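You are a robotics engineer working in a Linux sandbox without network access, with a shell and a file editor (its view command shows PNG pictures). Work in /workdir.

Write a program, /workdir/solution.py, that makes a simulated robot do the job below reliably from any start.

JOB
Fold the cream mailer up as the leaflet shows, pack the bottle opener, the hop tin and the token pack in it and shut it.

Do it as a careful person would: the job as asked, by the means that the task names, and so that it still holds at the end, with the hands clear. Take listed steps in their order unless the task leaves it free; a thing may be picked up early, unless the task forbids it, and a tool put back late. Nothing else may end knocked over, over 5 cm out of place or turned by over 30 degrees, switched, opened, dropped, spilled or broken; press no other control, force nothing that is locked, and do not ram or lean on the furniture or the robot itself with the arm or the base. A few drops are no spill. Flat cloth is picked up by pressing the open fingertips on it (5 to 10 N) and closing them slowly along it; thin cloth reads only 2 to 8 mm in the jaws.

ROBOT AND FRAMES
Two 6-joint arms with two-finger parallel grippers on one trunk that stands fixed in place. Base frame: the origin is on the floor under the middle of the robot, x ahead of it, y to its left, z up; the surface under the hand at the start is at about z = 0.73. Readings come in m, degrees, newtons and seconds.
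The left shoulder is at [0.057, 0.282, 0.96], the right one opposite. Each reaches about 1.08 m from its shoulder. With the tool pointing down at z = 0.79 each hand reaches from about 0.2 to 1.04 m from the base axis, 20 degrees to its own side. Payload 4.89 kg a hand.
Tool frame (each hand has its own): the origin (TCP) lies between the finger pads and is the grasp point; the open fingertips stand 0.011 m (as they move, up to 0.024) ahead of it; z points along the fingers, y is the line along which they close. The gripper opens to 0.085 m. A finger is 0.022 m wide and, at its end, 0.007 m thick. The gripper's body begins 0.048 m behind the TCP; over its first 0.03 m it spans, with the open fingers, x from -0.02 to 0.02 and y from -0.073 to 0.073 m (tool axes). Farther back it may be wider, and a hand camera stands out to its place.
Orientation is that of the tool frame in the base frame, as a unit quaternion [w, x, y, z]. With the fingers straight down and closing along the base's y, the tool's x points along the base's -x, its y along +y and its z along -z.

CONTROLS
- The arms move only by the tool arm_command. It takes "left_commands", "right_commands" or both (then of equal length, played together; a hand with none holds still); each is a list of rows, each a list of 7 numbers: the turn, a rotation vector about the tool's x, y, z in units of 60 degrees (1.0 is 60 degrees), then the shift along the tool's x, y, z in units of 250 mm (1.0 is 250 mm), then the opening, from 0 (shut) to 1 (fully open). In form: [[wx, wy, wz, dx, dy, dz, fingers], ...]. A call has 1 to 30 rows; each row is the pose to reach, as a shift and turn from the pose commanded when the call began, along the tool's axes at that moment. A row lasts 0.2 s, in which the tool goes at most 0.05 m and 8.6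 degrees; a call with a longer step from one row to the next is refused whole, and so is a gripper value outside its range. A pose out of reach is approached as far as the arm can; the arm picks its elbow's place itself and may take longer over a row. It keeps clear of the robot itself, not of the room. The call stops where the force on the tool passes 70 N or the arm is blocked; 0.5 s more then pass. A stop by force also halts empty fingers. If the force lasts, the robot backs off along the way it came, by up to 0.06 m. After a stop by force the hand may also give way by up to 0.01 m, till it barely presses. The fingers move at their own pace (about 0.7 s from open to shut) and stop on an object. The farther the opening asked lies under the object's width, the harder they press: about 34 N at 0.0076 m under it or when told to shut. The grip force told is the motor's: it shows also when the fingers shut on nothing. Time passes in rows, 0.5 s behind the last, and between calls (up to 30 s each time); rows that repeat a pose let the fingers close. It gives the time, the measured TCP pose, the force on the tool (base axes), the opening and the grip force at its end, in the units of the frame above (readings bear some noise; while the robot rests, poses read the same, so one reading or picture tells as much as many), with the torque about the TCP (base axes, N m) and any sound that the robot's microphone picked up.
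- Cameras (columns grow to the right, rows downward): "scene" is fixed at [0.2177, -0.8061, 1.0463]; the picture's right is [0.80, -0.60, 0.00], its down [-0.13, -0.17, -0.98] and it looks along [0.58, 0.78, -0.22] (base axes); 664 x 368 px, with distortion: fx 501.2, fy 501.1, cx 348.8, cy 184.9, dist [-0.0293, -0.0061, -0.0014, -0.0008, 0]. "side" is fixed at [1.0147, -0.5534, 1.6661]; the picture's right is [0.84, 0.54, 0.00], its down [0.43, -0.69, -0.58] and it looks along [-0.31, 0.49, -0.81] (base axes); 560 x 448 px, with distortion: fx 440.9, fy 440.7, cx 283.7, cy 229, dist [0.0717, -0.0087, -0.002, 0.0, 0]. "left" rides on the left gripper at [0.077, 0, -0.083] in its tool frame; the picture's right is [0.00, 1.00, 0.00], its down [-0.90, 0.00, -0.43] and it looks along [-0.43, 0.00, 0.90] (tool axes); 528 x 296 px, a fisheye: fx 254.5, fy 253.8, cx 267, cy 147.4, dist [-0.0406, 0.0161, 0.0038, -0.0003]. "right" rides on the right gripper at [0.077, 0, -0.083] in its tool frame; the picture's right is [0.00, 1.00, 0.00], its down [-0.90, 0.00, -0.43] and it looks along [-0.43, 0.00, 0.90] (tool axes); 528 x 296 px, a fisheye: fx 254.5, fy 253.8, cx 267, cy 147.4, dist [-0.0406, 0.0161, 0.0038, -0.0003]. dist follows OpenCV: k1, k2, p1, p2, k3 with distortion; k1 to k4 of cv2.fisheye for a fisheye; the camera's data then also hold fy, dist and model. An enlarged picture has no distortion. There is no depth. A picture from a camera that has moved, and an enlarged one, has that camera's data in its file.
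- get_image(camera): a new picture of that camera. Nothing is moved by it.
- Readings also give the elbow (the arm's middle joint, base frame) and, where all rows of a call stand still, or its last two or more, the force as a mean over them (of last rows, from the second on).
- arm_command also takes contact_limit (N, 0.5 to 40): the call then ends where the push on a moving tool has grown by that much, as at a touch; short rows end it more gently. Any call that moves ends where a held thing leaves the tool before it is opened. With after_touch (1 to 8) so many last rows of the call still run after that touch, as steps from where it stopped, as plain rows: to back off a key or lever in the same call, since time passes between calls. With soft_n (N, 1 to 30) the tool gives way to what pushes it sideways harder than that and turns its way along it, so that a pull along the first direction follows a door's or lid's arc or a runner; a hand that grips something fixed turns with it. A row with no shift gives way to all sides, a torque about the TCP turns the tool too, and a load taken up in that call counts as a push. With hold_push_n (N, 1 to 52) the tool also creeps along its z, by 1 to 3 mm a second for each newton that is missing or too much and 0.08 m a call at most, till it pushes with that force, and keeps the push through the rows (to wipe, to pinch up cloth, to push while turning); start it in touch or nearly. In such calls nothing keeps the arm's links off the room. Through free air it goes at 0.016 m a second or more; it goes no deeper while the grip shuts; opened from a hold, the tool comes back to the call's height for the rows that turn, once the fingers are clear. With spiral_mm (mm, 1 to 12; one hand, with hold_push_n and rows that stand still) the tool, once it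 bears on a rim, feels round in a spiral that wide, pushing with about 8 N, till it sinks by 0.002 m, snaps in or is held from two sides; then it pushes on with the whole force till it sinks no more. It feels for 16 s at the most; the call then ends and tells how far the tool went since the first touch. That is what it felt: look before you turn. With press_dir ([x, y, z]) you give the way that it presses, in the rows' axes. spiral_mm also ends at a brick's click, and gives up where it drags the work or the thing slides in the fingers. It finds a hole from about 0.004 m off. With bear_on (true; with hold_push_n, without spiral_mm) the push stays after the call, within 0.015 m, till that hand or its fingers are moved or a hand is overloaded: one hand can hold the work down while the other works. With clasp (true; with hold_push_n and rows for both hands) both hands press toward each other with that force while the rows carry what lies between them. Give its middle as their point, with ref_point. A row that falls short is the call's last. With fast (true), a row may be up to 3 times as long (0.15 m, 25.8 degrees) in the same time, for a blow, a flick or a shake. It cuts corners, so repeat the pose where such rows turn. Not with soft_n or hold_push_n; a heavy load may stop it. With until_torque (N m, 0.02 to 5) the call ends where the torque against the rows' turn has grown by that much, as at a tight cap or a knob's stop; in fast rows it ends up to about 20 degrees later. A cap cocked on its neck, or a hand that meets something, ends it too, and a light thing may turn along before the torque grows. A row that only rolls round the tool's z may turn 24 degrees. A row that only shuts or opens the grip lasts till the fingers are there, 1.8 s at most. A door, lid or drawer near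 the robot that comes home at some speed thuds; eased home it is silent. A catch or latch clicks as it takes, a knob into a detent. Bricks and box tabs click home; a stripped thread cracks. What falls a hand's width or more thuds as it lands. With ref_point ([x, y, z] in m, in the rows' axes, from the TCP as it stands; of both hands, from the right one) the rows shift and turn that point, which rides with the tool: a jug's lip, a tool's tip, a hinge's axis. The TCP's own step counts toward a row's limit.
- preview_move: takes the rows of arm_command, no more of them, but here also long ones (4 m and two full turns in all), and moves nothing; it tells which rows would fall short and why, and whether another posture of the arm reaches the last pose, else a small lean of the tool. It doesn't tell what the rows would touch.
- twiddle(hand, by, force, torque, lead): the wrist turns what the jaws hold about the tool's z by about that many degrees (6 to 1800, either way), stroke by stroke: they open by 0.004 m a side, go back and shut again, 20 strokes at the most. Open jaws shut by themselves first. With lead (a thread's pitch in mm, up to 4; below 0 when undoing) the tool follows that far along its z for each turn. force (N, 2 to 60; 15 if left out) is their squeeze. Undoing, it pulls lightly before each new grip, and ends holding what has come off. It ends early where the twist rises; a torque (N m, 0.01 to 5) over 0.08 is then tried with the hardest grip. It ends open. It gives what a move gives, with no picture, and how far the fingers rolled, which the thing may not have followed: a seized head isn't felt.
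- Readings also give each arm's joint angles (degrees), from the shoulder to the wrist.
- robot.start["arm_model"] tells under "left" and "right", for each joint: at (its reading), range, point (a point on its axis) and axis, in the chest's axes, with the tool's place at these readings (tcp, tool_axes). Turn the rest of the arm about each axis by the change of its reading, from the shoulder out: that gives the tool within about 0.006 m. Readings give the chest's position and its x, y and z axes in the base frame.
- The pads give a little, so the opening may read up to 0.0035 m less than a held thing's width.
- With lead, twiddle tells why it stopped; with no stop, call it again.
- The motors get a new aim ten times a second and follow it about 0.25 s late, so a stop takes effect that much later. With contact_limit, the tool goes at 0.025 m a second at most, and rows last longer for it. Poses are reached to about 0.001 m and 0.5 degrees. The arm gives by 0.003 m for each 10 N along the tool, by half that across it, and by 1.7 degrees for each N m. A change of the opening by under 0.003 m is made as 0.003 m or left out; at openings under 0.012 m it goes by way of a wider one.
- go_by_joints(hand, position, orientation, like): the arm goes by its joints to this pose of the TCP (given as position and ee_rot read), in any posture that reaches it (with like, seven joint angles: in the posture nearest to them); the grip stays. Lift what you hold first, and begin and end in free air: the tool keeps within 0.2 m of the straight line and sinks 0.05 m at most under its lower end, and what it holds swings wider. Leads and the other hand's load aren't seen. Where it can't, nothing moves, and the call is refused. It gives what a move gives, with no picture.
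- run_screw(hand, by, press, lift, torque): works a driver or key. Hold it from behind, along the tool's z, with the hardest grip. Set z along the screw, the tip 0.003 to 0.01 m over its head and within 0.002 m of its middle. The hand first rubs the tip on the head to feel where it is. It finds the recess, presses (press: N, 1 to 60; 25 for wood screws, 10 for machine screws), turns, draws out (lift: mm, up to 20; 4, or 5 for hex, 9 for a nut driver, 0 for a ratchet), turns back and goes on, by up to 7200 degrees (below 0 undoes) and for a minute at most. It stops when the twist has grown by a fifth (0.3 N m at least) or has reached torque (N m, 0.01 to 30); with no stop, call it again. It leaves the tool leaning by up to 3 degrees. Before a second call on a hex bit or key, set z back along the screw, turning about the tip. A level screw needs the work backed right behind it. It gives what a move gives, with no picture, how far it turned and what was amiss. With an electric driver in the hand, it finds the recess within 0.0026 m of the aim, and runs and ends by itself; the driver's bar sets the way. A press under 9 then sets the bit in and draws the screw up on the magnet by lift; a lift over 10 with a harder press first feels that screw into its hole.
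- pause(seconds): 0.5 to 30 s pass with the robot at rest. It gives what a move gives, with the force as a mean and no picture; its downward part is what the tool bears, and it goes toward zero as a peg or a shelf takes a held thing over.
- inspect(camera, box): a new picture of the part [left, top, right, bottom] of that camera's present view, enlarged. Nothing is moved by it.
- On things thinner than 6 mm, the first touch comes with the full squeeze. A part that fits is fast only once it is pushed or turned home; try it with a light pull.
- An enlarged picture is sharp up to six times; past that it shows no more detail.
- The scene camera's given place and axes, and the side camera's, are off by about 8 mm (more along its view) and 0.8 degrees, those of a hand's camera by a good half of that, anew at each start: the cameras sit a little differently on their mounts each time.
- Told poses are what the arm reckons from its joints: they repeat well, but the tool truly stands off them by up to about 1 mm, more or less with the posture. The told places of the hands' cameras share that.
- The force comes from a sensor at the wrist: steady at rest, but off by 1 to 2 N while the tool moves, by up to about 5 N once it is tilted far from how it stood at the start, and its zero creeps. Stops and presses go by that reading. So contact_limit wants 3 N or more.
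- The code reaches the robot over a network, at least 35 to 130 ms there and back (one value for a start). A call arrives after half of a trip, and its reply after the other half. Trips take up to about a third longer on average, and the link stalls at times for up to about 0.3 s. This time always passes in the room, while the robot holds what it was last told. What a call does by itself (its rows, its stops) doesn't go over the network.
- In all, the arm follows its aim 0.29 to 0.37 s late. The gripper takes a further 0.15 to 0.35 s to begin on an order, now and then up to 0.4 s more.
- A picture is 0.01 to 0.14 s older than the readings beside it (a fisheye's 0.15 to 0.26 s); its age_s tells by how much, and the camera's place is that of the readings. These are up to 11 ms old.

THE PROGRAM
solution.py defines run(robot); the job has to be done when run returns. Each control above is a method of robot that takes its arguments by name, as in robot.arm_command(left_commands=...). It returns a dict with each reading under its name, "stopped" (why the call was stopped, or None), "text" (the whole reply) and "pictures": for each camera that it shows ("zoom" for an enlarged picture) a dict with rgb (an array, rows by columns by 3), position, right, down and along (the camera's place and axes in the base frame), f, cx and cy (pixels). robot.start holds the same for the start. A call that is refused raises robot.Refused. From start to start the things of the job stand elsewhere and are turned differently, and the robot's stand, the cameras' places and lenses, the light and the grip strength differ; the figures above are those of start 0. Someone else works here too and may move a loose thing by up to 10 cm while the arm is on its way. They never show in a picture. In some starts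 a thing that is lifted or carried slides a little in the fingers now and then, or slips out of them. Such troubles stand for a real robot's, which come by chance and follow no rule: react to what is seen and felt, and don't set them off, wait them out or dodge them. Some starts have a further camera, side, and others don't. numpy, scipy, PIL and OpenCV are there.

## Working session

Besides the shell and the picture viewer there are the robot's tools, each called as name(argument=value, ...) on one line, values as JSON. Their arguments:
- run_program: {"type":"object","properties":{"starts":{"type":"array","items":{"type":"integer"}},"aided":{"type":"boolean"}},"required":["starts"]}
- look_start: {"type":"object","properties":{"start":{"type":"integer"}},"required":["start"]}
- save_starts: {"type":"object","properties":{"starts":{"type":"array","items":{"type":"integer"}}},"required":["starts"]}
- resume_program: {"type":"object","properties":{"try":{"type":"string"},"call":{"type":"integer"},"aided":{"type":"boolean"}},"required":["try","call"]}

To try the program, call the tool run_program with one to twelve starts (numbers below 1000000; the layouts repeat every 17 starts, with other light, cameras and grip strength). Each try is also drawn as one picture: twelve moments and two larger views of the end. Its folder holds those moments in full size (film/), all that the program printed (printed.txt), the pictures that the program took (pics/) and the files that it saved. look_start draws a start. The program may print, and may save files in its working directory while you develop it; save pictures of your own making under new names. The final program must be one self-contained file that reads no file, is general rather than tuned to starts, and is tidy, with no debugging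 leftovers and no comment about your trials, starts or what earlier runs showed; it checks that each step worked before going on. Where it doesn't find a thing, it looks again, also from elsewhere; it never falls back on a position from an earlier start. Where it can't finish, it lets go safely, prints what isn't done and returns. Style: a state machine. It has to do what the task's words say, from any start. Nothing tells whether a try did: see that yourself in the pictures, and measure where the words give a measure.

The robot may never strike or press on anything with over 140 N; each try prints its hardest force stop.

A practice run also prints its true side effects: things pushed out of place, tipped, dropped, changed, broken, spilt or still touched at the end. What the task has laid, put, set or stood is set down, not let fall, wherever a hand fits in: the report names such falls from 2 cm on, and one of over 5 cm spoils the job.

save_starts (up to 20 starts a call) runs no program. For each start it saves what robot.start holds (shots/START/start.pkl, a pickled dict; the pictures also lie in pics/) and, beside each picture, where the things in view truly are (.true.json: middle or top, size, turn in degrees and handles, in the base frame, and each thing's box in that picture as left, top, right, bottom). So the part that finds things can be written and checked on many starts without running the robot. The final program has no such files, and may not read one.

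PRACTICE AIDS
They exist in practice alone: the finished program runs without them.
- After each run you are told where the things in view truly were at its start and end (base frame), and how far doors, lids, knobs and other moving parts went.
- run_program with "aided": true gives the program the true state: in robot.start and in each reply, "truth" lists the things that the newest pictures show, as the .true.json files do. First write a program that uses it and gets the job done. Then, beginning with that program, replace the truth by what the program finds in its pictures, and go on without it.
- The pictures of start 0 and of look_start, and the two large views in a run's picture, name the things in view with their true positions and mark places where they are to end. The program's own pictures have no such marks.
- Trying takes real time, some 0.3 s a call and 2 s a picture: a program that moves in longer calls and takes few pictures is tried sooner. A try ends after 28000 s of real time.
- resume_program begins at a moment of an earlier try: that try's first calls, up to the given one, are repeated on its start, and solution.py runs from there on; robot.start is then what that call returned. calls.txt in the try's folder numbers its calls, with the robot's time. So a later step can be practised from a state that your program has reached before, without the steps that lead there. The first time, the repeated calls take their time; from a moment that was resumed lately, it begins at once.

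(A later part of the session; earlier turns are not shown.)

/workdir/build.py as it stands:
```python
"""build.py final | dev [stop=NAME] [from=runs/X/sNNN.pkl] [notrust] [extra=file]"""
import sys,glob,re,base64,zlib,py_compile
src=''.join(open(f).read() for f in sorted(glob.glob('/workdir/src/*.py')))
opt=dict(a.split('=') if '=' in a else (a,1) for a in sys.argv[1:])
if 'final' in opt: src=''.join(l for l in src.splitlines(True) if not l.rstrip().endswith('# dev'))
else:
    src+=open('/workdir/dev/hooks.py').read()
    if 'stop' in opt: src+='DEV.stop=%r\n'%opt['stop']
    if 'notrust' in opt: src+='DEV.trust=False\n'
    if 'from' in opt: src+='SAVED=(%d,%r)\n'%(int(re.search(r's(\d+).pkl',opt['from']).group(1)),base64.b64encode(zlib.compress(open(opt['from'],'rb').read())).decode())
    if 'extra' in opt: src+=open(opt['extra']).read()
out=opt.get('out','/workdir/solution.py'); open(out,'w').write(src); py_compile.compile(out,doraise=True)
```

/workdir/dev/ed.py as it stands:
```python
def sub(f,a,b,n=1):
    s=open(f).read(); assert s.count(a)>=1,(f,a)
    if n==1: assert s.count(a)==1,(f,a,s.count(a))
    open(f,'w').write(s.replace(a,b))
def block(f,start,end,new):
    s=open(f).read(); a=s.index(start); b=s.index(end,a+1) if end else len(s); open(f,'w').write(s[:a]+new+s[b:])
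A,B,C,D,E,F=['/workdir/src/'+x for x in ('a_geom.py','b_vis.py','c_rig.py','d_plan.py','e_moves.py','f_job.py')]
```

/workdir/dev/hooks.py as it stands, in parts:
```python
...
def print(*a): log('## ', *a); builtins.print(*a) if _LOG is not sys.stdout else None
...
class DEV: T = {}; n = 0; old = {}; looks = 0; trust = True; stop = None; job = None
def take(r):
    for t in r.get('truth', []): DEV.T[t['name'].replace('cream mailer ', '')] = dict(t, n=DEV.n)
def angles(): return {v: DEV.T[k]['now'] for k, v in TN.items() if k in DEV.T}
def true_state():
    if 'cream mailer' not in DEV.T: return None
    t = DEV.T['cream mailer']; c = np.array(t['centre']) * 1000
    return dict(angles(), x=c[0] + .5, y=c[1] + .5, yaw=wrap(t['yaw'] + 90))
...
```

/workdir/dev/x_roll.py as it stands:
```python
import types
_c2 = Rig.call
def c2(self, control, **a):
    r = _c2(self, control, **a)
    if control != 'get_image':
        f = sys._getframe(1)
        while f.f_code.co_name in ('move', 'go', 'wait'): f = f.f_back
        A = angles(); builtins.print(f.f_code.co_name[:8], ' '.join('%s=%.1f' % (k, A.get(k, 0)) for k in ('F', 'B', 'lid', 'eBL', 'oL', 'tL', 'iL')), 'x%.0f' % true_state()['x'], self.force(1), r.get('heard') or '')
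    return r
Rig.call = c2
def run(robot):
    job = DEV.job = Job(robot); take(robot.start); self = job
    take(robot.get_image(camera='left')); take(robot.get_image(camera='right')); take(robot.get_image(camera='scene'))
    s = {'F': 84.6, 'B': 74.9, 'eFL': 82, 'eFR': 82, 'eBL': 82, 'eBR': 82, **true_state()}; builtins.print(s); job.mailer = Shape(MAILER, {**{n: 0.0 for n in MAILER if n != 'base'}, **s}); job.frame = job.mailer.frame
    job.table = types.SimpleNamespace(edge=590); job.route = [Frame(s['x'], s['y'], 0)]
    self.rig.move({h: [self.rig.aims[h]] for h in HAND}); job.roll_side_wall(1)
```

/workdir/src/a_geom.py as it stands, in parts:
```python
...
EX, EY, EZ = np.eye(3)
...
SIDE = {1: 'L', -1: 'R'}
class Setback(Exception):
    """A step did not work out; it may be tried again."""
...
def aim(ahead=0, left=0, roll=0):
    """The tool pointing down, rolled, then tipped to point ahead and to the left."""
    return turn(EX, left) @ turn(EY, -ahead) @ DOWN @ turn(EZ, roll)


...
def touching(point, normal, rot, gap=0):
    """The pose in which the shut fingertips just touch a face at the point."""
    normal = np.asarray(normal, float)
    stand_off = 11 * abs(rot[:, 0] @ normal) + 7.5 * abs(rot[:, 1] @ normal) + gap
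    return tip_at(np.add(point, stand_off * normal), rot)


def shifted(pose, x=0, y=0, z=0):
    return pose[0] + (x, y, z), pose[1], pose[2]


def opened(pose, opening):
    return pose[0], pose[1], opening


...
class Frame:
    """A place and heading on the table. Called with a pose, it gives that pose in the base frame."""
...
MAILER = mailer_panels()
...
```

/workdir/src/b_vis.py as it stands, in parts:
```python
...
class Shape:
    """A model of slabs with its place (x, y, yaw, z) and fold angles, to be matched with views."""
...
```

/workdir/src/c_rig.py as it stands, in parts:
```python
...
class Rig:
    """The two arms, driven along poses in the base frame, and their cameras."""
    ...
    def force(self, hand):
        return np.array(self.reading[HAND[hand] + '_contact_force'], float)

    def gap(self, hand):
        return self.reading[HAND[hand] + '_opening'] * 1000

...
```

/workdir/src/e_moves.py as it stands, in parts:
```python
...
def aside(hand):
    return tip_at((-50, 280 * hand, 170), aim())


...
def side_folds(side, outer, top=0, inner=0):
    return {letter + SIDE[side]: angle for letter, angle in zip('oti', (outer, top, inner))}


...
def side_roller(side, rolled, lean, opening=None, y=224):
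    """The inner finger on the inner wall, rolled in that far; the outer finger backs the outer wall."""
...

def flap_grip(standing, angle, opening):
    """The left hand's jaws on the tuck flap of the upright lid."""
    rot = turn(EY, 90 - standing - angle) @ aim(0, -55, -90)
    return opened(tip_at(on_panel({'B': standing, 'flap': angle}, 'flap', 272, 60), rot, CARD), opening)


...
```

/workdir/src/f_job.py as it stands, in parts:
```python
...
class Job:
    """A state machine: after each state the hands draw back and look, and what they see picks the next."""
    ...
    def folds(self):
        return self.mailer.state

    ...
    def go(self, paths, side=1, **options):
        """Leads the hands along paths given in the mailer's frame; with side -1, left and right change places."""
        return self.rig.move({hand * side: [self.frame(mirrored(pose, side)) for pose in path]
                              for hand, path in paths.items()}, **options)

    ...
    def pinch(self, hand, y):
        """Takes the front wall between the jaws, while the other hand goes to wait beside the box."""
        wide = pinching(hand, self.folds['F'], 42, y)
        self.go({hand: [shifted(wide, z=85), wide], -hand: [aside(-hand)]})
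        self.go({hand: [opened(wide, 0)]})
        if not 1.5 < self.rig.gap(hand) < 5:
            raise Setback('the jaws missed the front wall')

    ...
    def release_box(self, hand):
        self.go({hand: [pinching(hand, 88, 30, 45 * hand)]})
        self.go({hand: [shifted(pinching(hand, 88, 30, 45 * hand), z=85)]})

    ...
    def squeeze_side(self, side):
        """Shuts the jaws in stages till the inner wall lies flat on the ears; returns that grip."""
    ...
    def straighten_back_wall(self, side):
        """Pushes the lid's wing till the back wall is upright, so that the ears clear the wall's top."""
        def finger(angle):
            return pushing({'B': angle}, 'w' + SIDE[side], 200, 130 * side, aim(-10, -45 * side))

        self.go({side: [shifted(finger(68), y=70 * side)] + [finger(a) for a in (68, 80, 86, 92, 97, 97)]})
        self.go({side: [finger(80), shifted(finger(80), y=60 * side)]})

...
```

```bash
cd /workdir && cat runs/062_start497/printed.txt | head -20; ls runs | tail -30; grep -n "def track" -A62 src/b_vis.py; ls runs/062_start497 | head -40
```

```text
roll_side_wall [1]: the tabs did not click home
roll_side_wall [1]: the inner wall jams
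roll_side_wall [1]: the inner wall jams
Not done: folding the mailer, packing the bottle opener, packing the hop tin, packing the token pack, shutting the lid
062_start504
062_start505
062_start506
062_start507
062_start508
062_start509
063_start497
063_start507
063_start509
064_start509
065_start509
066_start509
067_start509
068_start507
069_start507
070_start509
071_start509
072_start509
073_start509
074_start509
075_start497
076_start497
077_start497
078_start497
079_start497
080_start497
081_start497
082_start497
083_start497
084_start497
299:def track(mailer, views, loose):
300-    """The mailer as the views show it, from what was last known; the loose folds are sought anew."""
301-    guesses = [Shape(MAILER, {**mailer.state, **folds}) for folds in (LID_GUESSES if 'lid' in loose else [{}])]
302-    for reach, swing, step, keep in ((15, 4, 3, 1), (120, 40, 8, 3)):
303-        states = [state for guess in guesses for state in guess.search(views, reach, swing, step, keep)]
304-        if keep > 1 and mailer.state['F'] < 25:
305-            states.append({**mailer.state, **find_blank(views).state})
306-        found = []
307-        for state in states:
308-            shape = Shape(MAILER, state).fit(views, windows=(step + 2, 4))
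309-            for fold in loose:
310-                angles = range(-30 * fold.startswith('e'), 93 if fold == 'lid' else 121, 3)
311-                shape.scan(views, fold, angles, carried_by(fold))
312-                if fold == 'B':
313-                    shape.fit(views, ['x', 'y', 'yaw', 'B'], (4, 3))
314-            found.append(shape.fit(views, ['x', 'y', 'yaw', *(fold for fold in loose if fold != 'lid')], (4, 3, 2)))
315-        best = max(found, key=lambda shape: shape.support(views))
316-        if best.support(views) > 0.4:
317-            return best
318-    raise Setback('the mailer is not where it was')
319-
320-
321-def find_item(name, views, grid, allowed=True, floor=0.0, heading=None):
322-    """The item's shape, or None where the allowed cells do not show it. A heading tells its likely way round."""
323-    model = ITEMS[name]
324-    body = {key: slab for key, slab in model.items() if key != 'head'}
325-    evidence = grid.evidence(views, floor + 16, LOOKS_LIKE[name])
326-    keys = ('x', 'y') if name == 'hop tin' else ('x', 'y', 'yaw')
327-
328-    def merit(shape):
329-        likely = heading is not None and abs(wrap(shape.frame.yaw - heading)) < 90
330-        return shape.support(views, list(body)) + shape.support(views, ['head']) + 0.4 * likely
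331-
332-    for _ in range(3):
333-        score, state = grid.match(evidence, body, range(0, SYMMETRY[name], 10), allowed)
334-        if score < 0.28:
335-            return None
336-        guesses = [Shape(model, dict(state, z=floor))]
337-        if 'head' in model:
338-            x, y, _ = guesses[0].frame.point((-43, 0, 0))
339-            guesses.append(Shape(model, dict(x=x, y=y, z=floor, yaw=state['yaw'] + 180)))
340-        shape = max((Shape(model, start).fit(views, keys, (4, 3, 2)) for guess in guesses
341-                     for start in guess.search(views, 9, 10 * ('yaw' in keys), 2, 7)), key=merit)
342-        shape.score = score, [round(shape.support(views, list(body)), 2)]  # dev
343-        if shape.support(views, list(body)) > 0.42:
344-            return shape
345-        allowed = allowed & (np.hypot(grid.x - state['x'], grid.y - state['y']) > 70)
346-    return None
347-
348-
349-class Table:
350-    """The table as the views show it: its near edge, its top, and what stands on it beside the job's things."""
351-
352-    def __init__(self, views, blank):
353-        self.grid = grid = Grid()
354-        card = grid.distance(grid.covered(MAILER.values(), [blank.frame])) < 15
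355-        xs, ys = grid.x[:, 0], grid.y[0]
356-        layers = [(view, like_table(*tints), clear) for view in views for tints, clear in [grid.tints(view, 0)]]
357-        rises = np.zeros(len(xs))
358-        for view, likeness, clear in layers:
359-            seen = clear & ~card & (np.abs(grid.y - blank.frame.y) < 450) & (grid.x < view.origin[0] + 10)
360-            values = np.clip(likeness, -0.5, 0.7)
361-            for k in (1, 2, 3, 4, 5):
calls.txt
film
film.png
pics
printed.txt
solution.py
```

```bash
cd /workdir && cat dev/x_latch.py; for d in 075 076 077 078 079 080; do echo $d; head -3 runs/${d}_start497/calls.txt | cut -c1-150; tail -1 runs/${d}_start497/calls.txt; tail -4 runs/${d}_start497/printed.txt | cut -c1-200; done; grep -n "def roll_side_wall" -A60 final_062.py | tail -42
```

```text
def run(robot):
    job = DEV.job = Job(robot); take(robot.start); self = job; side = 1
    take(robot.get_image(camera='left')); take(robot.get_image(camera='right'))
    top = touching((-10, 97 * side, 67), EZ, aim()); o = self.rig.position(1) - top[0]
    job.frame = Frame(670.5, 7.5, 0); self.rig.aims[-1] = opened(self.rig.aims[-1], 0); self.rig.aims[1] = opened(self.rig.aims[1], 0)
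    self.go({side: [shifted(top, z=40)]})
    self.go({side: [aside(side)]}); self.straighten_back_wall(side)
    wide = side_roller(side, 135, 0)
    self.go({side: [shifted(wide, -10, 100 * side, 110)] + [shifted(wide, z=70)] * 3})
    builtins.print(self.go({side: [wide]}, contact_limit=8))
    grip = shifted(self.squeeze_side(side), 0, 0, -5)
    self.go({side: [grip] * 2})
    for opening in (30,): self.go({side: [opened(grip, opening)]})
    self.go({side: [shifted(opened(grip, 30), z=75)] + [shifted(top, z=25)] * 5 + [shifted(top, z=2)]})
    self.go({side: [shifted(top, z=-7)] * 3}, step=4)
    builtins.print(open('log.txt').read())
075
1 2.5 s arm_command
2 2.5 s get_image
3 2.6 s get_image
145 292.8 s get_image
F=88.8 B=84.2 lid=0.3 eFL=89.8 eBL=89.9 oL=90.3 tL=88.4 iL=26.5 wL=1.0 eFR=82.5 eBR=80.8 oR=0.7 x=671.5 y=7.5 yaw=0.0 0
bottle opener [0.807, 0.57, 0.739] -4.0 0
hop tin [0.845, 0.477, 0.739] 173.0 0
token pack [0.885, -0.353, 0.739] 37.0 0
076
1 2.5 s arm_command
2 2.5 s get_image
3 2.6 s get_image
150 304.1 s get_image
F=88.8 B=85.1 eFL=89.6 eBL=89.6 oL=90.0 tL=70.0 iL=110.1 wL=1.0 eFR=82.4 eBR=80.8 oR=0.5 x=671.5 y=8.5 yaw=0.0 0
bottle opener [0.807, 0.57, 0.739] -4.0 0
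hop tin [0.845, 0.477, 0.739] 173.0 0
token pack [0.885, -0.353, 0.739] 37.0 0
077
1 2.5 s arm_command
2 2.5 s get_image
3 2.6 s get_image
153 309.1 s get_image
F=88.9 lid=0.2 eFL=89.6 eBL=89.6 oL=89.9 tL=69.5 iL=109.2 wL=1.0 eFR=82.4 eBR=80.8 oR=0.5 x=671.5 y=7.5 yaw=0.0 0
bottle opener [0.807, 0.57, 0.739] -4.0 0
hop tin [0.845, 0.477, 0.739] 173.0 0
token pack [0.885, -0.353, 0.739] 37.0 0
078
1 2.5 s arm_command
2 2.5 s get_image
3 2.6 s get_image
155 312.0 s get_image
F=88.7 lid=0.2 eFL=89.6 eBL=89.6 oL=89.9 tL=69.8 iL=108.7 wL=1.0 eFR=82.4 eBR=80.8 oR=0.5 x=671.5 y=7.5 yaw=0.0 0
bottle opener [0.807, 0.57, 0.739] -4.0 0
hop tin [0.845, 0.477, 0.739] 173.0 0
token pack [0.885, -0.353, 0.739] 37.0 0
079
1 2.5 s arm_command
2 2.5 s get_image
3 2.6 s get_image
166 332.1 s arm_command
11 t328 run:1702 |  | 671,8,2,0 t0 | L0,0,0 R0,0,0 o29.9/2.9 
12 t330 run:1703 |  | 671,8,2,0 t0 | L0,0,0 R0,0,0 o0.0/2.9 
13 t332 run:1704 |  | 671,7,2,0 t0 | L-4,1,16 R1,0,-1 o0.0/2.9 

080
1 2.5 s arm_command
2 2.5 s get_image
3 2.6 s get_image
160 325.3 s arm_command
                          ^^^^^^^^^^^^^^^^^^^^^^^^^^^^^^^^^^^^^^^^^^^^
  File "solution.py", line 692, in move
    raise Setback(stop)
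<run_path>.Setback: stopped in row 2 (left hand): the force on the tool passed its limit at 70 N (the readings are from after the stop); the commanded pose is now the measured one
1338-        self.go({side: [side_roller(side, rolled, lean, 60, y) for rolled, lean, y in (
1339-            *[(30, 45, 213)] * 3, (45, 42, 213), (60, 38, 215), (75, 32, 218), (90, 25, 220), (102, 18, 222),
1340-            (115, 12, 224))]})
1341-        grip = self.squeeze_side(side)
1342-        self.go({side: [shifted(grip, z=-5)] * 2})
1343-        self.go({side: [shifted(opened(grip, 30), z=-5)]})
1344-        top = touching((-10, 97 * side, 67), EZ, aim())
1345-        self.go({side: [shifted(opened(grip, 30), z=70)] + [shifted(top, z=25)] * 5 + [shifted(top, z=2)]})
1346-        for depth in (7, 10):
1347-            self.go({side: [shifted(top, z=-depth)] * 3}, step=4)
1348-            if self.rig.clicks >= 2:
1349-                break
1350-        else:
1351-            raise Setback('the tabs did not click home')
1352-        self.latched.add(side)
1353-        self.rig.clicks, self.touched = 0, []
1354-        self.folds.update(side_folds(side, 90, 85, 95), **{'e' + wall + SIDE[side]: 90 for wall in 'FB'})
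1355-        self.go({side: [shifted(top, z=40), aside(side)]})
1356-        self.release_box(holder)
1357-
1358-    def squeeze_side(self, side):
1359-        """Shuts the jaws in stages till the inner wall lies flat on the ears; returns that grip."""
1360-        grip = opened(side_roller(side, 180, 0), 0)
1361-        for _ in range(3):
1362-            for rolled in (135, 150, 165, 180):
1363-                self.go({side: [side_roller(side, rolled, 0)] * 2})
1364-                if np.linalg.norm(self.rig.force(side)) > 30:
1365-                    raise Setback('the inner wall jams')
1366-            self.go({side: [grip]})
1367-            if self.rig.gap(side) < 11.5:
1368-                return grip
1369-            self.go({side: [opened(grip, 36)]})
1370-        raise Setback('the inner wall does not lie flat')
1371-
1372-    def straighten_back_wall(self, side):
1373-        """Pushes the lid's wing till the back wall is upright, so that the ears clear the wall's top."""
1374-        def finger(angle):
1375-            return pushing({'B': angle}, 'w' + SIDE[side], 200, 130 * side, aim(-10, -45 * side))
1376-
1377-        self.go({side: [shifted(finger(68), y=70 * side)] + [finger(a) for a in (68, 80, 86, 91, 91)]})
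1378-        self.go({side: [finger(80), shifted(finger(80), y=60 * side)]})
1379-
```

```bash
cd /workdir && python3 - <<'E'
exec(open('/workdir/dev/ed.py').read())
s=open(F).read()
a=s.index("        self.go({side: [side_roller(side, rolled, lean, 60, y) for rolled, lean, y in (")
b=s.index("    def squeeze_side(self, side):")
s=s[:a]+'''        self.go({side: side_rolling(side)})
        grip = self.squeeze_side(side)
        self.go({side: [grip] * 2})
        self.press_tabs(side, grip)
        for _ in range(2):
            if self.rig.clicks < 2:
                self.roll_again(side)
        if self.rig.clicks < 2:
            raise Setback('the tabs did not click home')
        self.latched.add(side)
        self.rig.clicks, self.touched = 0, []
        self.folds.update(side_folds(side, 90, 85, 95), **{'e' + wall + SIDE[side]: 90 for wall in 'FB'})
        self.go({side: [aside(side)]})
        self.release_box(holder)

    def roll_again(self, side):
        """Rolls a side in once more; the other hand holds the back wall upright, so that its ear gives way."""
        rolling = side_rolling(side)[-3:]
        self.go({side: [shifted(rolling[0], 0, 55 * side, 70)] * 3 + [shifted(rolling[0], 0, 55 * side, 12)] + rolling})
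        grip = self.squeeze_side(side)
        self.release_box(-side)
        self.go({-side: [aside(-side)]})
        self.straighten_back_wall(-side, {side: [grip] * 2})
        self.go({-side: [aside(-side)]})
        self.press_tabs(side, grip)
        self.pinch(-side, -45 * side)

    def press_tabs(self, side, grip):
        """Lets go of the rolled wall and presses on its top, harder if the tabs have not both clicked."""
        top = touching((-10, 97 * side, 67), EZ, aim())
        self.go({side: [opened(grip, 30)]})
        self.go({side: [shifted(opened(grip, 30), z=75)] + [shifted(top, z=25)] * 5 + [shifted(top, z=2)]})
        self.go({side: [shifted(top, z=-7)] * 3}, step=4)
        if self.rig.clicks < 2:
            self.go({side: [shifted(top, z=-10)] * 3}, step=4)
        self.go({side: [shifted(top, z=40)]})

'''+s[b:]
open(F,'w').write(s)
sub(F,'''lies flat on the ears; returns that grip."""''','''lies flat on the ears; returns a grip that pulls it down."""''')
sub(F,'''            if self.rig.gap(side) < 11.5:
                return grip
''','''            if self.rig.gap(side) < 11.5:
                return shifted(grip, z=-5)
''')
sub(F,'''    def straighten_back_wall(self, side):''','''    def straighten_back_wall(self, side, meanwhile=None):''')
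sub(F,'''for a in (68, 80, 86, 92, 97, 97)]})
''','''for a in (68, 80, 86, 91, 91)]})
        if meanwhile:
            self.go(meanwhile)
''')
sub(E,'''def flap_grip(''','''def side_rolling(side):
    """The open jaws, from the raised side's outer face till they stand astride it."""
    return [side_roller(side, rolled, lean, 60, y) for rolled, lean, y in (
        *[(30, 45, 213)] * 3, (45, 42, 213), (60, 38, 215), (75, 32, 218), (90, 25, 220), (102, 18, 222),
        (115, 12, 224))]


def flap_grip(''')
open('dev/x_latch.py','w').write('''
_c2 = Rig.call
def c2(self, control, **a):
    r = _c2(self, control, **a)
    if control != 'get_image':
        f = sys._getframe(1)
        while f.f_code.co_name in ('move', 'go', 'wait'): f = f.f_back
        A = angles(); builtins.print(f.f_code.co_name[:8], ' '.join('%s=%.1f' % (k, A.get(k, 0)) for k in ('F', 'B', 'lid', 'eBL', 'oL', 'tL', 'iL')), '%.0f %.0f' % (true_state()['x'], true_state()['yaw']), self.force(1), self.force(-1), r.get('heard') or '')
    return r
Rig.call = c2
def run(robot):
    job = DEV.job = Job(robot); take(robot.start); self = job; side = 1
    take(robot.get_image(camera='left')); take(robot.get_image(camera='right'))
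    top = touching((-10, 97 * side, 67), EZ, aim())
    job.mailer = Shape(MAILER, {**{n: 0.0 for n in MAILER if n != 'base'}, 'F': 88, 'x': 670.5, 'y': 7.5, 'yaw': 0})
    job.frame = Frame(670.5, 7.5, 0); self.rig.aims[-1] = opened(self.rig.aims[-1], 0); self.rig.aims[1] = opened(self.rig.aims[1], 0)
    self.go({side: [shifted(top, z=40)]})
    self.roll_again(side); builtins.print(self.rig.clicks)
    self.go({side: [aside(side)]})
    self.release_box(-side)
''')
E
python3 build.py dev extra=dev/x_latch.py
```

```text
(no output)
```

resume_program(try="062_start497", call=151, aided=true)

```text
start 497: the program ran to its end; ended at 350 s after 25 calls; force stops 0; side effects: none; picture: runs/085_start497/film.png
truly, at the start (base frame, m): cream mailer middle [0.79, 0.267, 0.731], turned 152.0 degrees; bottle opener middle [0.807, 0.57, 0.739], turned -4.0 degrees; cream mailer inside top [0.788, 0.263, 0.733], turned 152.0 degrees; hop tin middle [0.845, 0.477, 0.739], turned 173.0 degrees; token pack middle [0.887, -0.203, 0.739], turned 37.0 degrees; cream mailer tuck flap middle [0.664, 0.025, 0.731], turned to -0.0 degrees (shut 90.0, open 0.0); cream mailer right lid wing middle [0.601, 0.156, 0.731], turned to 0.0 degrees (shut 90.0, open 0.0); cream mailer lid middle [0.704, 0.103, 0.731], turned to -0.0 degrees (shut 90.0, open 0.0); cream mailer right inner wall middle [0.609, 0.361, 0.731], turned to 0.0 degrees (shut 90.0, open 0.0); cream mailer right wall top middle [0.639, 0.345, 0.731], turned to 0.0 degrees (shut 90.0, open 0.0); cream mailer right front ear middle [0.719, 0.407, 0.731], turned to -0.0 degrees (shut 90.0, open 0.0); cream mailer right outer wall middle [0.67, 0.329, 0.731], turned to 0.0 degrees (shut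 90.0, open 0.0); cream mailer left lid wing middle [0.806, 0.049, 0.731], turned to 0.0 degrees (shut 90.0, open 0.0); cream mailer right back ear middle [0.634, 0.244, 0.731], turned to 0.0 degrees (shut 90.0, open 0.0); cream mailer back wall middle [0.746, 0.184, 0.731], turned to -0.0 degrees (shut 90.0, open 0.0); cream mailer front wall middle [0.832, 0.349, 0.731], turned to 0.0 degrees (shut 90.0, open 0.0)
truly, at the end (base frame, m): cream mailer middle [0.669, 0.008, 0.731], turned -90.0 degrees; bottle opener middle [0.807, 0.57, 0.739], turned -4.0 degrees; cream mailer inside top [0.673, 0.008, 0.733], turned -90.0 degrees; hop tin middle [0.845, 0.477, 0.739], turned 173.0 degrees; token pack middle [0.885, -0.353, 0.739], turned 37.0 degrees; cream mailer front wall middle [0.607, 0.008, 0.763], turned to 88.5 degrees (shut 90.0, open 0.0); cream mailer right front ear middle [0.634, -0.096, 0.762], turned to 82.4 degrees (shut 90.0, open 0.0); cream mailer lid middle [0.734, 0.008, 0.854], turned to 1.0 degrees (shut 90.0, open 0.0); cream mailer right lid wing middle [0.733, -0.108, 0.855], turned to 1.3 degrees (shut 90.0, open 0.0); cream mailer tuck flap middle [0.735, 0.008, 0.942], turned to 0.6 degrees (shut 90.0, open 0.0); cream mailer right back ear middle [0.704, -0.097, 0.763], turned to 80.8 degrees (shut 90.0, open 0.0); cream mailer back wall middle [0.732, 0.008, 0.763], turned to 88.0 degrees (shut 90.0, open 0.0); cream mailer left wall top middle [0.67, 0.108, 0.795], turned to 81.7 degrees (shut 90.0, open 0.0); cream mailer right outer wall middle [0.669, -0.127, 0.732], turned to 0.4 degrees (shut 90.0, open 0.0); cream mailer left front ear middle [0.635, 0.108, 0.762], turned to 89.5 degrees (shut 90.0, open 0.0); cream mailer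 left inner wall middle [0.67, 0.104, 0.764], turned to 97.6 degrees (shut 90.0, open 0.0)
truly, parts that move: cream mailer tuck flap turns from 90 (shut) to 0 (open) degrees: -0 at the start, -0 to 0.6 on the way, 0.6 at the end; cream mailer right lid wing turns from 90 (shut) to 0 (open) degrees: 0 at the start, 0 to 4.7 on the way, 1.3 at the end; cream mailer lid turns from 90 (shut) to 0 (open) degrees: -0 at the start, -0 to 4.4 on the way, 1 at the end; cream mailer right inner wall turns from 90 (shut) to 0 (open) degrees: 0 at the start, 0 to 0.9 on the way, 0.9 at the end; cream mailer right wall top turns from 90 (shut) to 0 (open) degrees: 0 at the start, 0 to 1.1 on the way, 1.1 at the end; cream mailer right front ear turns from 90 (shut) to 0 (open) degrees: -0 at the start, -0 to 82.4 on the way, 82.4 at the end; cream mailer right outer wall turns from 90 (shut) to 0 (open) degrees: 0 at the start, 0 to 0.5 on the way, 0.4 at the end; cream mailer left lid wing turns from 90 (shut) to 0 (open) degrees: 0 at the start, 0 to 1 on the way, 0.9 at the end
run F=88.8 B=0.0 lid=0.2 eBL=89.6 oL=89.8 tL=69.5 iL=109.0 672 0 [0.4 0.  0.2] [ 0.1 -0.9 -0.7] 
roll_aga F=88.9 B=84.9 lid=0.2 eBL=88.6 oL=83.4 tL=53.6 iL=66.6 672 0 [0.5 1.9 0. ] [ 0.  -1.4 -0.6] 
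squeeze_ F=88.8 B=84.9 lid=0.2 eBL=89.4 oL=88.9 tL=61.1 iL=74.9 672 0 [0.2 0.6 1. ] [ 0.7 -0.9 -0.7] 
squeeze_ F=88.8 B=84.9 lid=0.2 eBL=89.4 oL=88.8 tL=66.6 iL=82.6 672 0 [0.2 0.9 0.3] [ 0.4 -1.1 -0.3] 
squeeze_ F=88.8 B=84.9 lid=0.2 eBL=89.4 oL=88.9 tL=71.3 iL=92.7 672 0 [ 1.  -0.1  0. ] [-0.1 -0.5 -0.2] 
squeeze_ F=88.7 B=84.9 lid=0.2 eBL=89.5 oL=89.8 tL=69.6 iL=107.5 672 0 [ 0.5 -0.8  2.9] [0.  0.6 0.1] 
squeeze_ F=88.7 B=84.9 lid=0.2 eBL=89.6 oL=90.0 tL=70.3 iL=109.8 672 0 [0.7 1.6 2.4] [-0.1 -1.5  0.4] 
release_ F=88.6 B=84.9 lid=0.2 eBL=89.6 oL=90.0 tL=70.2 iL=109.9 672 0 [-0.9  0.5  3.3] [ 0.1  0.2 -0.3] 
release_ F=88.6 B=84.9 lid=0.2 eBL=89.6 oL=90.0 tL=70.2 iL=109.9 672 0 [-0.1  0.5  3.1] [-0.1  0.  -0.6] 
roll_aga F=88.6 B=84.9 lid=0.2 eBL=89.6 oL=90.0 tL=70.2 iL=109.8 672 0 [-1.4  0.2  3.8] [-0.2  0.2 -0.1] 
straight F=88.6 B=86.7 lid=4.4 eBL=89.6 oL=90.0 tL=70.5 iL=109.6 670 -1 [-0.4 -0.3  3.8] [ 2.5 -0.5 -0.7] 
straight F=88.5 B=86.8 lid=4.3 eBL=89.6 oL=90.0 tL=70.5 iL=109.6 670 -1 [-3.2  1.2 15. ] [ 2.7 -0.9 -0.4] 
straight F=88.5 B=86.8 lid=1.1 eBL=89.6 oL=90.0 tL=70.5 iL=109.6 670 -1 [-3.   1.1 15.2] [ 1.5  0.3 -0.5] 
roll_aga F=88.5 B=86.8 lid=1.1 eBL=89.6 oL=90.0 tL=70.6 iL=109.5 670 0 [-2.3  0.7 14.4] [ 0.  -0.8 -0.2] 
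press_ta F=88.5 B=86.8 lid=1.1 eBL=89.6 oL=89.8 tL=71.5 iL=107.5 670 -1 [ 0.6 -0.3  0.1] [ 0.4 -0.2 -0.1] 
press_ta F=88.5 B=86.8 lid=1.1 eBL=89.6 oL=89.8 tL=71.5 iL=107.5 670 -1 [0.6 0.2 0.3] [ 0.1 -0.3  0.2] 
press_ta F=88.4 B=88.0 lid=1.1 eBL=89.6 oL=89.8 tL=81.7 iL=97.6 670 -1 [-1.3 -0.1 15. ] [ 0.1 -0.3  0. ] click, click
press_ta F=88.4 B=88.0 lid=1.1 eBL=89.5 oL=89.6 tL=81.7 iL=97.6 670 -1 [ 0.3 -0.1 -0.1] [ 0.  -0.5 -0.5] 
pinch F=88.4 B=88.0 lid=1.1 eBL=89.5 oL=89.6 tL=81.7 iL=97.6 670 -1 [0.6 0.1 0.2] [-0.1 -0.2  0.1] 
pinch F=88.4 B=88.0 lid=1.0 eBL=89.5 oL=89.6 tL=81.7 iL=97.6 670 0 [ 0.8 -0.7  0.2] [-0.2 -0.1  0.2] 
2
run F=88.5 B=88.0 lid=1.0 eBL=89.5 oL=89.6 tL=81.7 iL=97.6 670 0 [ 0.4 -0.2  0.3] [-0.2  0.   0.3] 
release_ F=88.5 B=88.0 lid=1.0 eBL=89.5 oL=89.6 tL=81.7 iL=97.6 670 0 [ 0.5 -0.2  0. ] [-0.3 -0.2  0.3] 
release_ F=88.5 B=88.0 lid=1.0 eBL=89.5 oL=89.6 tL=81.7 iL=97.6 670 0 [0.5 0.  0. ] [-0.2 -0.6 -0.5]
```

```bash
cd /workdir && python3 - <<'E'
exec(open('/workdir/dev/ed.py').read())
sub(F,"for a in (68, 80, 86, 91, 91)]})","for a in (68, 80, 86, 93, 93)]})")
E
python3 build.py final && awk 'length>120' solution.py; grep -n "dev\|log(" solution.py; python3 -m pyflakes solution.py 2>/dev/null; cp solution.py final_086.py; wc -l solution.py
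```

```text
249:        self.colour = np.log(cv2.GaussianBlur(picture['rgb'].astype(np.float32), (0, 0), 0.6) + 10)
1606 solution.py
```

run_program(starts=[510,511,512,513,514,515,516,517,518,519,524,526])

```text
start 510: the program ran to its end; ended at 596 s after 304 calls; force stops 0; side effects: none; picture: runs/086_start510/film.png
truly, at the start (base frame, m): cream mailer middle [0.806, -0.091, 0.731], turned 43.0 degrees; bottle opener middle [0.862, 0.229, 0.739], turned -94.0 degrees; cream mailer inside top [0.803, -0.088, 0.733], turned 43.0 degrees; hop tin middle [0.66, 0.359, 0.739], turned -175.0 degrees; token pack middle [0.735, -0.421, 0.739], turned 179.0 degrees; cream mailer left inner wall middle [0.656, -0.229, 0.731], turned to 0.0 degrees (shut 90.0, open 0.0); cream mailer left wall top middle [0.681, -0.206, 0.731], turned to 0.0 degrees (shut 90.0, open 0.0); cream mailer tuck flap middle [0.622, 0.109, 0.731], turned to -0.0 degrees (shut 90.0, open 0.0); cream mailer left outer wall middle [0.707, -0.183, 0.731], turned to 0.0 degrees (shut 90.0, open 0.0); cream mailer left front ear middle [0.774, -0.245, 0.731], turned to -0.0 degrees (shut 90.0, open 0.0); cream mailer left back ear middle [0.65, -0.11, 0.731], turned to 0.0 degrees (shut 90.0, open 0.0); cream mailer lid middle [0.681, 0.045, 0.731], turned to -0.0 degrees (shut 90.0, open 0.0); cream mailer left lid wing middle [0.596, -0.033, 0.731], turned to 0.0 degrees (shut 90.0, open 0.0); cream mailer right lid wing middle [0.766, 0.123, 0.731], turned to 0.0 degrees (shut 90.0, open 0.0); cream mailer front wall middle [0.869, -0.16, 0.731], turned to 0.0 degrees (shut 90.0, open 0.0); cream mailer back wall middle [0.743, -0.023, 0.731], turned to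 -0.0 degrees (shut 90.0, open 0.0)
truly, at the end (base frame, m): cream mailer middle [0.612, -0.093, 0.731], turned -89.0 degrees; bottle opener middle [0.648, -0.091, 0.742], turned -90.0 degrees; cream mailer inside top [0.616, -0.093, 0.733], turned -89.0 degrees; hop tin middle [0.592, -0.036, 0.742], turned -169.0 degrees; token pack middle [0.593, -0.122, 0.742], turned 91.0 degrees; cream mailer left wall top middle [0.61, 0.007, 0.794], turned to 91.8 degrees (shut 90.0, open 0.0); cream mailer right wall top middle [0.614, -0.193, 0.795], turned to 88.1 degrees (shut 90.0, open 0.0); cream mailer left front ear middle [0.575, 0.006, 0.762], turned to 89.5 degrees (shut 90.0, open 0.0); cream mailer right front ear middle [0.579, -0.194, 0.762], turned to 89.5 degrees (shut 90.0, open 0.0); cream mailer left lid wing middle [0.61, -0.002, 0.769], turned to 91.4 degrees (shut 90.0, open 0.0); cream mailer left outer wall middle [0.61, 0.01, 0.763], turned to 89.6 degrees (shut 90.0, open 0.0); cream mailer right lid wing middle [0.614, -0.184, 0.769], turned to 91.5 degrees (shut 90.0, open 0.0); cream mailer left inner wall middle [0.61, 0.003, 0.763], turned to 87.6 degrees (shut 90.0, open 0.0); cream mailer right outer wall middle [0.614, -0.197, 0.763], turned to 89.6 degrees (shut 90.0, open 0.0); cream mailer right inner wall middle [0.614, -0.189, 0.764], turned to 91.3 degrees (shut 90.0, open 0.0); cream mailer left back ear middle [0.643, 0.008, 0.761], turned to 89.6 degrees (shut 90.0, open 0.0)
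truly, parts that move: cream mailer left inner wall turns from 90 (shut) to 0 (open) degrees: 0 at the start, 0 to 99.1 on the way, 87.6 at the end; cream mailer left wall top turns from 90 (shut) to 0 (open) degrees: 0 at the start, -0.2 to 99.4 on the way, 91.8 at the end; cream mailer tuck flap turns from 90 (shut) to 0 (open) degrees: -0 at the start, -0 to 116.9 on the way, 88.5 at the end; cream mailer left outer wall turns from 90 (shut) to 0 (open) degrees: 0 at the start, -0.1 to 90.4 on the way, 89.6 at the end; cream mailer left front ear turns from 90 (shut) to 0 (open) degrees: -0 at the start, -12.9 to 143.9 on the way, 89.5 at the end; cream mailer left back ear turns from 90 (shut) to 0 (open) degrees: 0 at the start, -49.9 to 147.2 on the way, 89.6 at the end; cream mailer lid turns from 90 (shut) to 0 (open) degrees: -0 at the start, -5.3 to 91.1 on the way, 91.1 at the end; cream mailer left lid wing turns from 90 (shut) to 0 (open) degrees: 0 at the start, 0 to 161.7 on the way, 91.4 at the end
The mailer is folded, packed and shut.

start 511: the program ran to its end; ended at 550 s after 275 calls; force stops 0; side effects: none; picture: runs/086_start511/film.png
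truly, at the start (base frame, m): cream mailer middle [0.666, 0.11, 0.731], turned -88.0 degrees; bottle opener middle [0.716, 0.437, 0.739], turned 91.0 degrees; cream mailer inside top [0.67, 0.11, 0.733], turned -88.0 degrees; hop tin middle [0.805, 0.394, 0.739], turned -58.0 degrees; token pack middle [0.705, -0.196, 0.739], turned -145.0 degrees; cream mailer right inner wall middle [0.672, -0.095, 0.731], turned to 0.0 degrees (shut 90.0, open 0.0); cream mailer right wall top middle [0.671, -0.06, 0.731], turned to 0.0 degrees (shut 90.0, open 0.0); cream mailer right front ear middle [0.578, -0.02, 0.731], turned to -0.0 degrees (shut 90.0, open 0.0); cream mailer right outer wall middle [0.67, -0.025, 0.731], turned to 0.0 degrees (shut 90.0, open 0.0); cream mailer right back ear middle [0.761, -0.015, 0.731], turned to 0.0 degrees (shut 90.0, open 0.0); cream mailer front wall middle [0.573, 0.107, 0.731], turned to 0.0 degrees (shut 90.0, open 0.0); cream mailer left inner wall middle [0.66, 0.314, 0.731], turned to 0.0 degrees (shut 90.0, open 0.0); cream mailer back wall middle [0.759, 0.112, 0.731], turned to -0.0 degrees (shut 90.0, open 0.0); cream mailer left wall top middle [0.661, 0.279, 0.731], turned to 0.0 degrees (shut 90.0, open 0.0); cream mailer right lid wing middle [0.855, 0.0, 0.731], turned to 0.0 degrees (shut 90.0, open 0.0); cream mailer left front ear middle [0.57, 0.234, 0.731], turned to -0.0 degrees (shut 90.0, open 0.0)
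truly, at the end (base frame, m): cream mailer middle [0.613, 0.003, 0.731], turned -90.0 degrees; bottle opener middle [0.651, 0.003, 0.742], turned -90.0 degrees; cream mailer inside top [0.617, 0.003, 0.733], turned -90.0 degrees; hop tin middle [0.598, 0.061, 0.742], turned -62.0 degrees; token pack middle [0.596, -0.023, 0.742], turned -90.0 degrees; cream mailer right wall top middle [0.612, -0.097, 0.795], turned to 89.4 degrees (shut 90.0, open 0.0); cream mailer left wall top middle [0.614, 0.104, 0.795], turned to 90.4 degrees (shut 90.0, open 0.0); cream mailer left front ear middle [0.58, 0.104, 0.762], turned to 89.5 degrees (shut 90.0, open 0.0); cream mailer right front ear middle [0.578, -0.096, 0.762], turned to 89.5 degrees (shut 90.0, open 0.0); cream mailer right lid wing middle [0.613, -0.088, 0.769], turned to 90.3 degrees (shut 90.0, open 0.0); cream mailer left lid wing middle [0.614, 0.095, 0.769], turned to 91.9 degrees (shut 90.0, open 0.0); cream mailer right outer wall middle [0.612, -0.1, 0.763], turned to 89.6 degrees (shut 90.0, open 0.0); cream mailer left outer wall middle [0.614, 0.107, 0.763], turned to 89.6 degrees (shut 90.0, open 0.0); cream mailer right inner wall middle [0.612, -0.093, 0.764], turned to 89.9 degrees (shut 90.0, open 0.0); cream mailer left inner wall middle [0.614, 0.1, 0.763], turned to 89.0 degrees (shut 90.0, open 0.0); cream mailer right back ear middle [0.646, -0.097, 0.761], turned to 89.6 degrees (shut 90.0, open 0.0)
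truly, parts that move: cream mailer right inner wall turns from 90 (shut) to 0 (open) degrees: 0 at the start, 0 to 106.1 on the way, 89.9 at the end; cream mailer right wall top turns from 90 (shut) to 0 (open) degrees: 0 at the start, 0 to 99.6 on the way, 89.4 at the end; cream mailer right front ear turns from 90 (shut) to 0 (open) degrees: -0 at the start, -11.4 to 146.1 on the way, 89.5 at the end; cream mailer right outer wall turns from 90 (shut) to 0 (open) degrees: 0 at the start, -0.2 to 90.4 on the way, 89.6 at the end; cream mailer right back ear turns from 90 (shut) to 0 (open) degrees: 0 at the start, -45.6 to 141.9 on the way, 89.6 at the end; cream mailer front wall turns from 90 (shut) to 0 (open) degrees: 0 at the start, 0 to 140.3 on the way, 89.2 at the end; cream mailer left inner wall turns from 90 (shut) to 0 (open) degrees: 0 at the start, 0 to 105.6 on the way, 89 at the end; cream mailer back wall turns from 90 (shut) to 0 (open) degrees: -0 at the start, -0.5 to 152.4 on the way, 91.2 at the end
The mailer is folded, packed and shut.

start 512: the program ran to its end; ended at 644 s after 317 calls; force stops 0; side effects: none; picture: runs/086_start512/film.png
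truly, at the start (base frame, m): cream mailer middle [0.74, 0.153, 0.731], turned 63.0 degrees; bottle opener middle [0.65, 0.462, 0.739], turned -67.0 degrees; cream mailer inside top [0.736, 0.155, 0.733], turned 63.0 degrees; hop tin middle [0.837, 0.443, 0.739], turned -170.0 degrees; token pack middle [0.97, -0.199, 0.739], turned -109.0 degrees; cream mailer tuck flap middle [0.496, 0.275, 0.731], turned to -0.0 degrees (shut 90.0, open 0.0); cream mailer right lid wing middle [0.626, 0.339, 0.731], turned to 0.0 degrees (shut 90.0, open 0.0); cream mailer lid middle [0.575, 0.235, 0.731], turned to -0.0 degrees (shut 90.0, open 0.0); cream mailer left inner wall middle [0.649, -0.03, 0.731], turned to 0.0 degrees (shut 90.0, open 0.0); cream mailer left wall top middle [0.664, 0.001, 0.731], turned to 0.0 degrees (shut 90.0, open 0.0); cream mailer left back ear middle [0.601, 0.08, 0.731], turned to 0.0 degrees (shut 90.0, open 0.0); cream mailer left outer wall middle [0.68, 0.032, 0.731], turned to 0.0 degrees (shut 90.0, open 0.0); cream mailer right back ear middle [0.715, 0.308, 0.731], turned to 0.0 degrees (shut 90.0, open 0.0); cream mailer left lid wing middle [0.523, 0.133, 0.731], turned to 0.0 degrees (shut 90.0, open 0.0); cream mailer back wall middle [0.657, 0.195, 0.731], turned to -0.0 degrees (shut 90.0, open 0.0); cream mailer left front ear middle [0.765, -0.002, 0.731], turned to -0.0 degrees (shut 90.0, open 0.0)
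truly, at the end (base frame, m): cream mailer middle [0.638, -0.015, 0.731], turned -89.0 degrees; bottle opener middle [0.674, -0.016, 0.742], turned -89.0 degrees; cream mailer inside top [0.642, -0.015, 0.733], turned -89.0 degrees; hop tin middle [0.623, 0.043, 0.742], turned -169.0 degrees; token pack middle [0.619, -0.042, 0.742], turned -89.0 degrees; cream mailer left wall top middle [0.635, 0.085, 0.795], turned to 84.6 degrees (shut 90.0, open 0.0); cream mailer right wall top middle [0.64, -0.115, 0.794], turned to 92.4 degrees (shut 90.0, open 0.0); cream mailer right front ear middle [0.606, -0.116, 0.762], turned to 89.5 degrees (shut 90.0, open 0.0); cream mailer left front ear middle [0.601, 0.084, 0.762], turned to 89.5 degrees (shut 90.0, open 0.0); cream mailer left lid wing middle [0.636, 0.076, 0.769], turned to 92.0 degrees (shut 90.0, open 0.0); cream mailer right lid wing middle [0.64, -0.106, 0.769], turned to 92.1 degrees (shut 90.0, open 0.0); cream mailer left outer wall middle [0.635, 0.088, 0.763], turned to 89.6 degrees (shut 90.0, open 0.0); cream mailer right outer wall middle [0.64, -0.119, 0.763], turned to 89.6 degrees (shut 90.0, open 0.0); cream mailer left inner wall middle [0.635, 0.081, 0.764], turned to 94.8 degrees (shut 90.0, open 0.0); cream mailer right inner wall middle [0.64, -0.112, 0.763], turned to 86.9 degrees (shut 90.0, open 0.0); cream mailer left back ear middle [0.669, 0.086, 0.761], turned to 89.6 degrees (shut 90.0, open 0.0)
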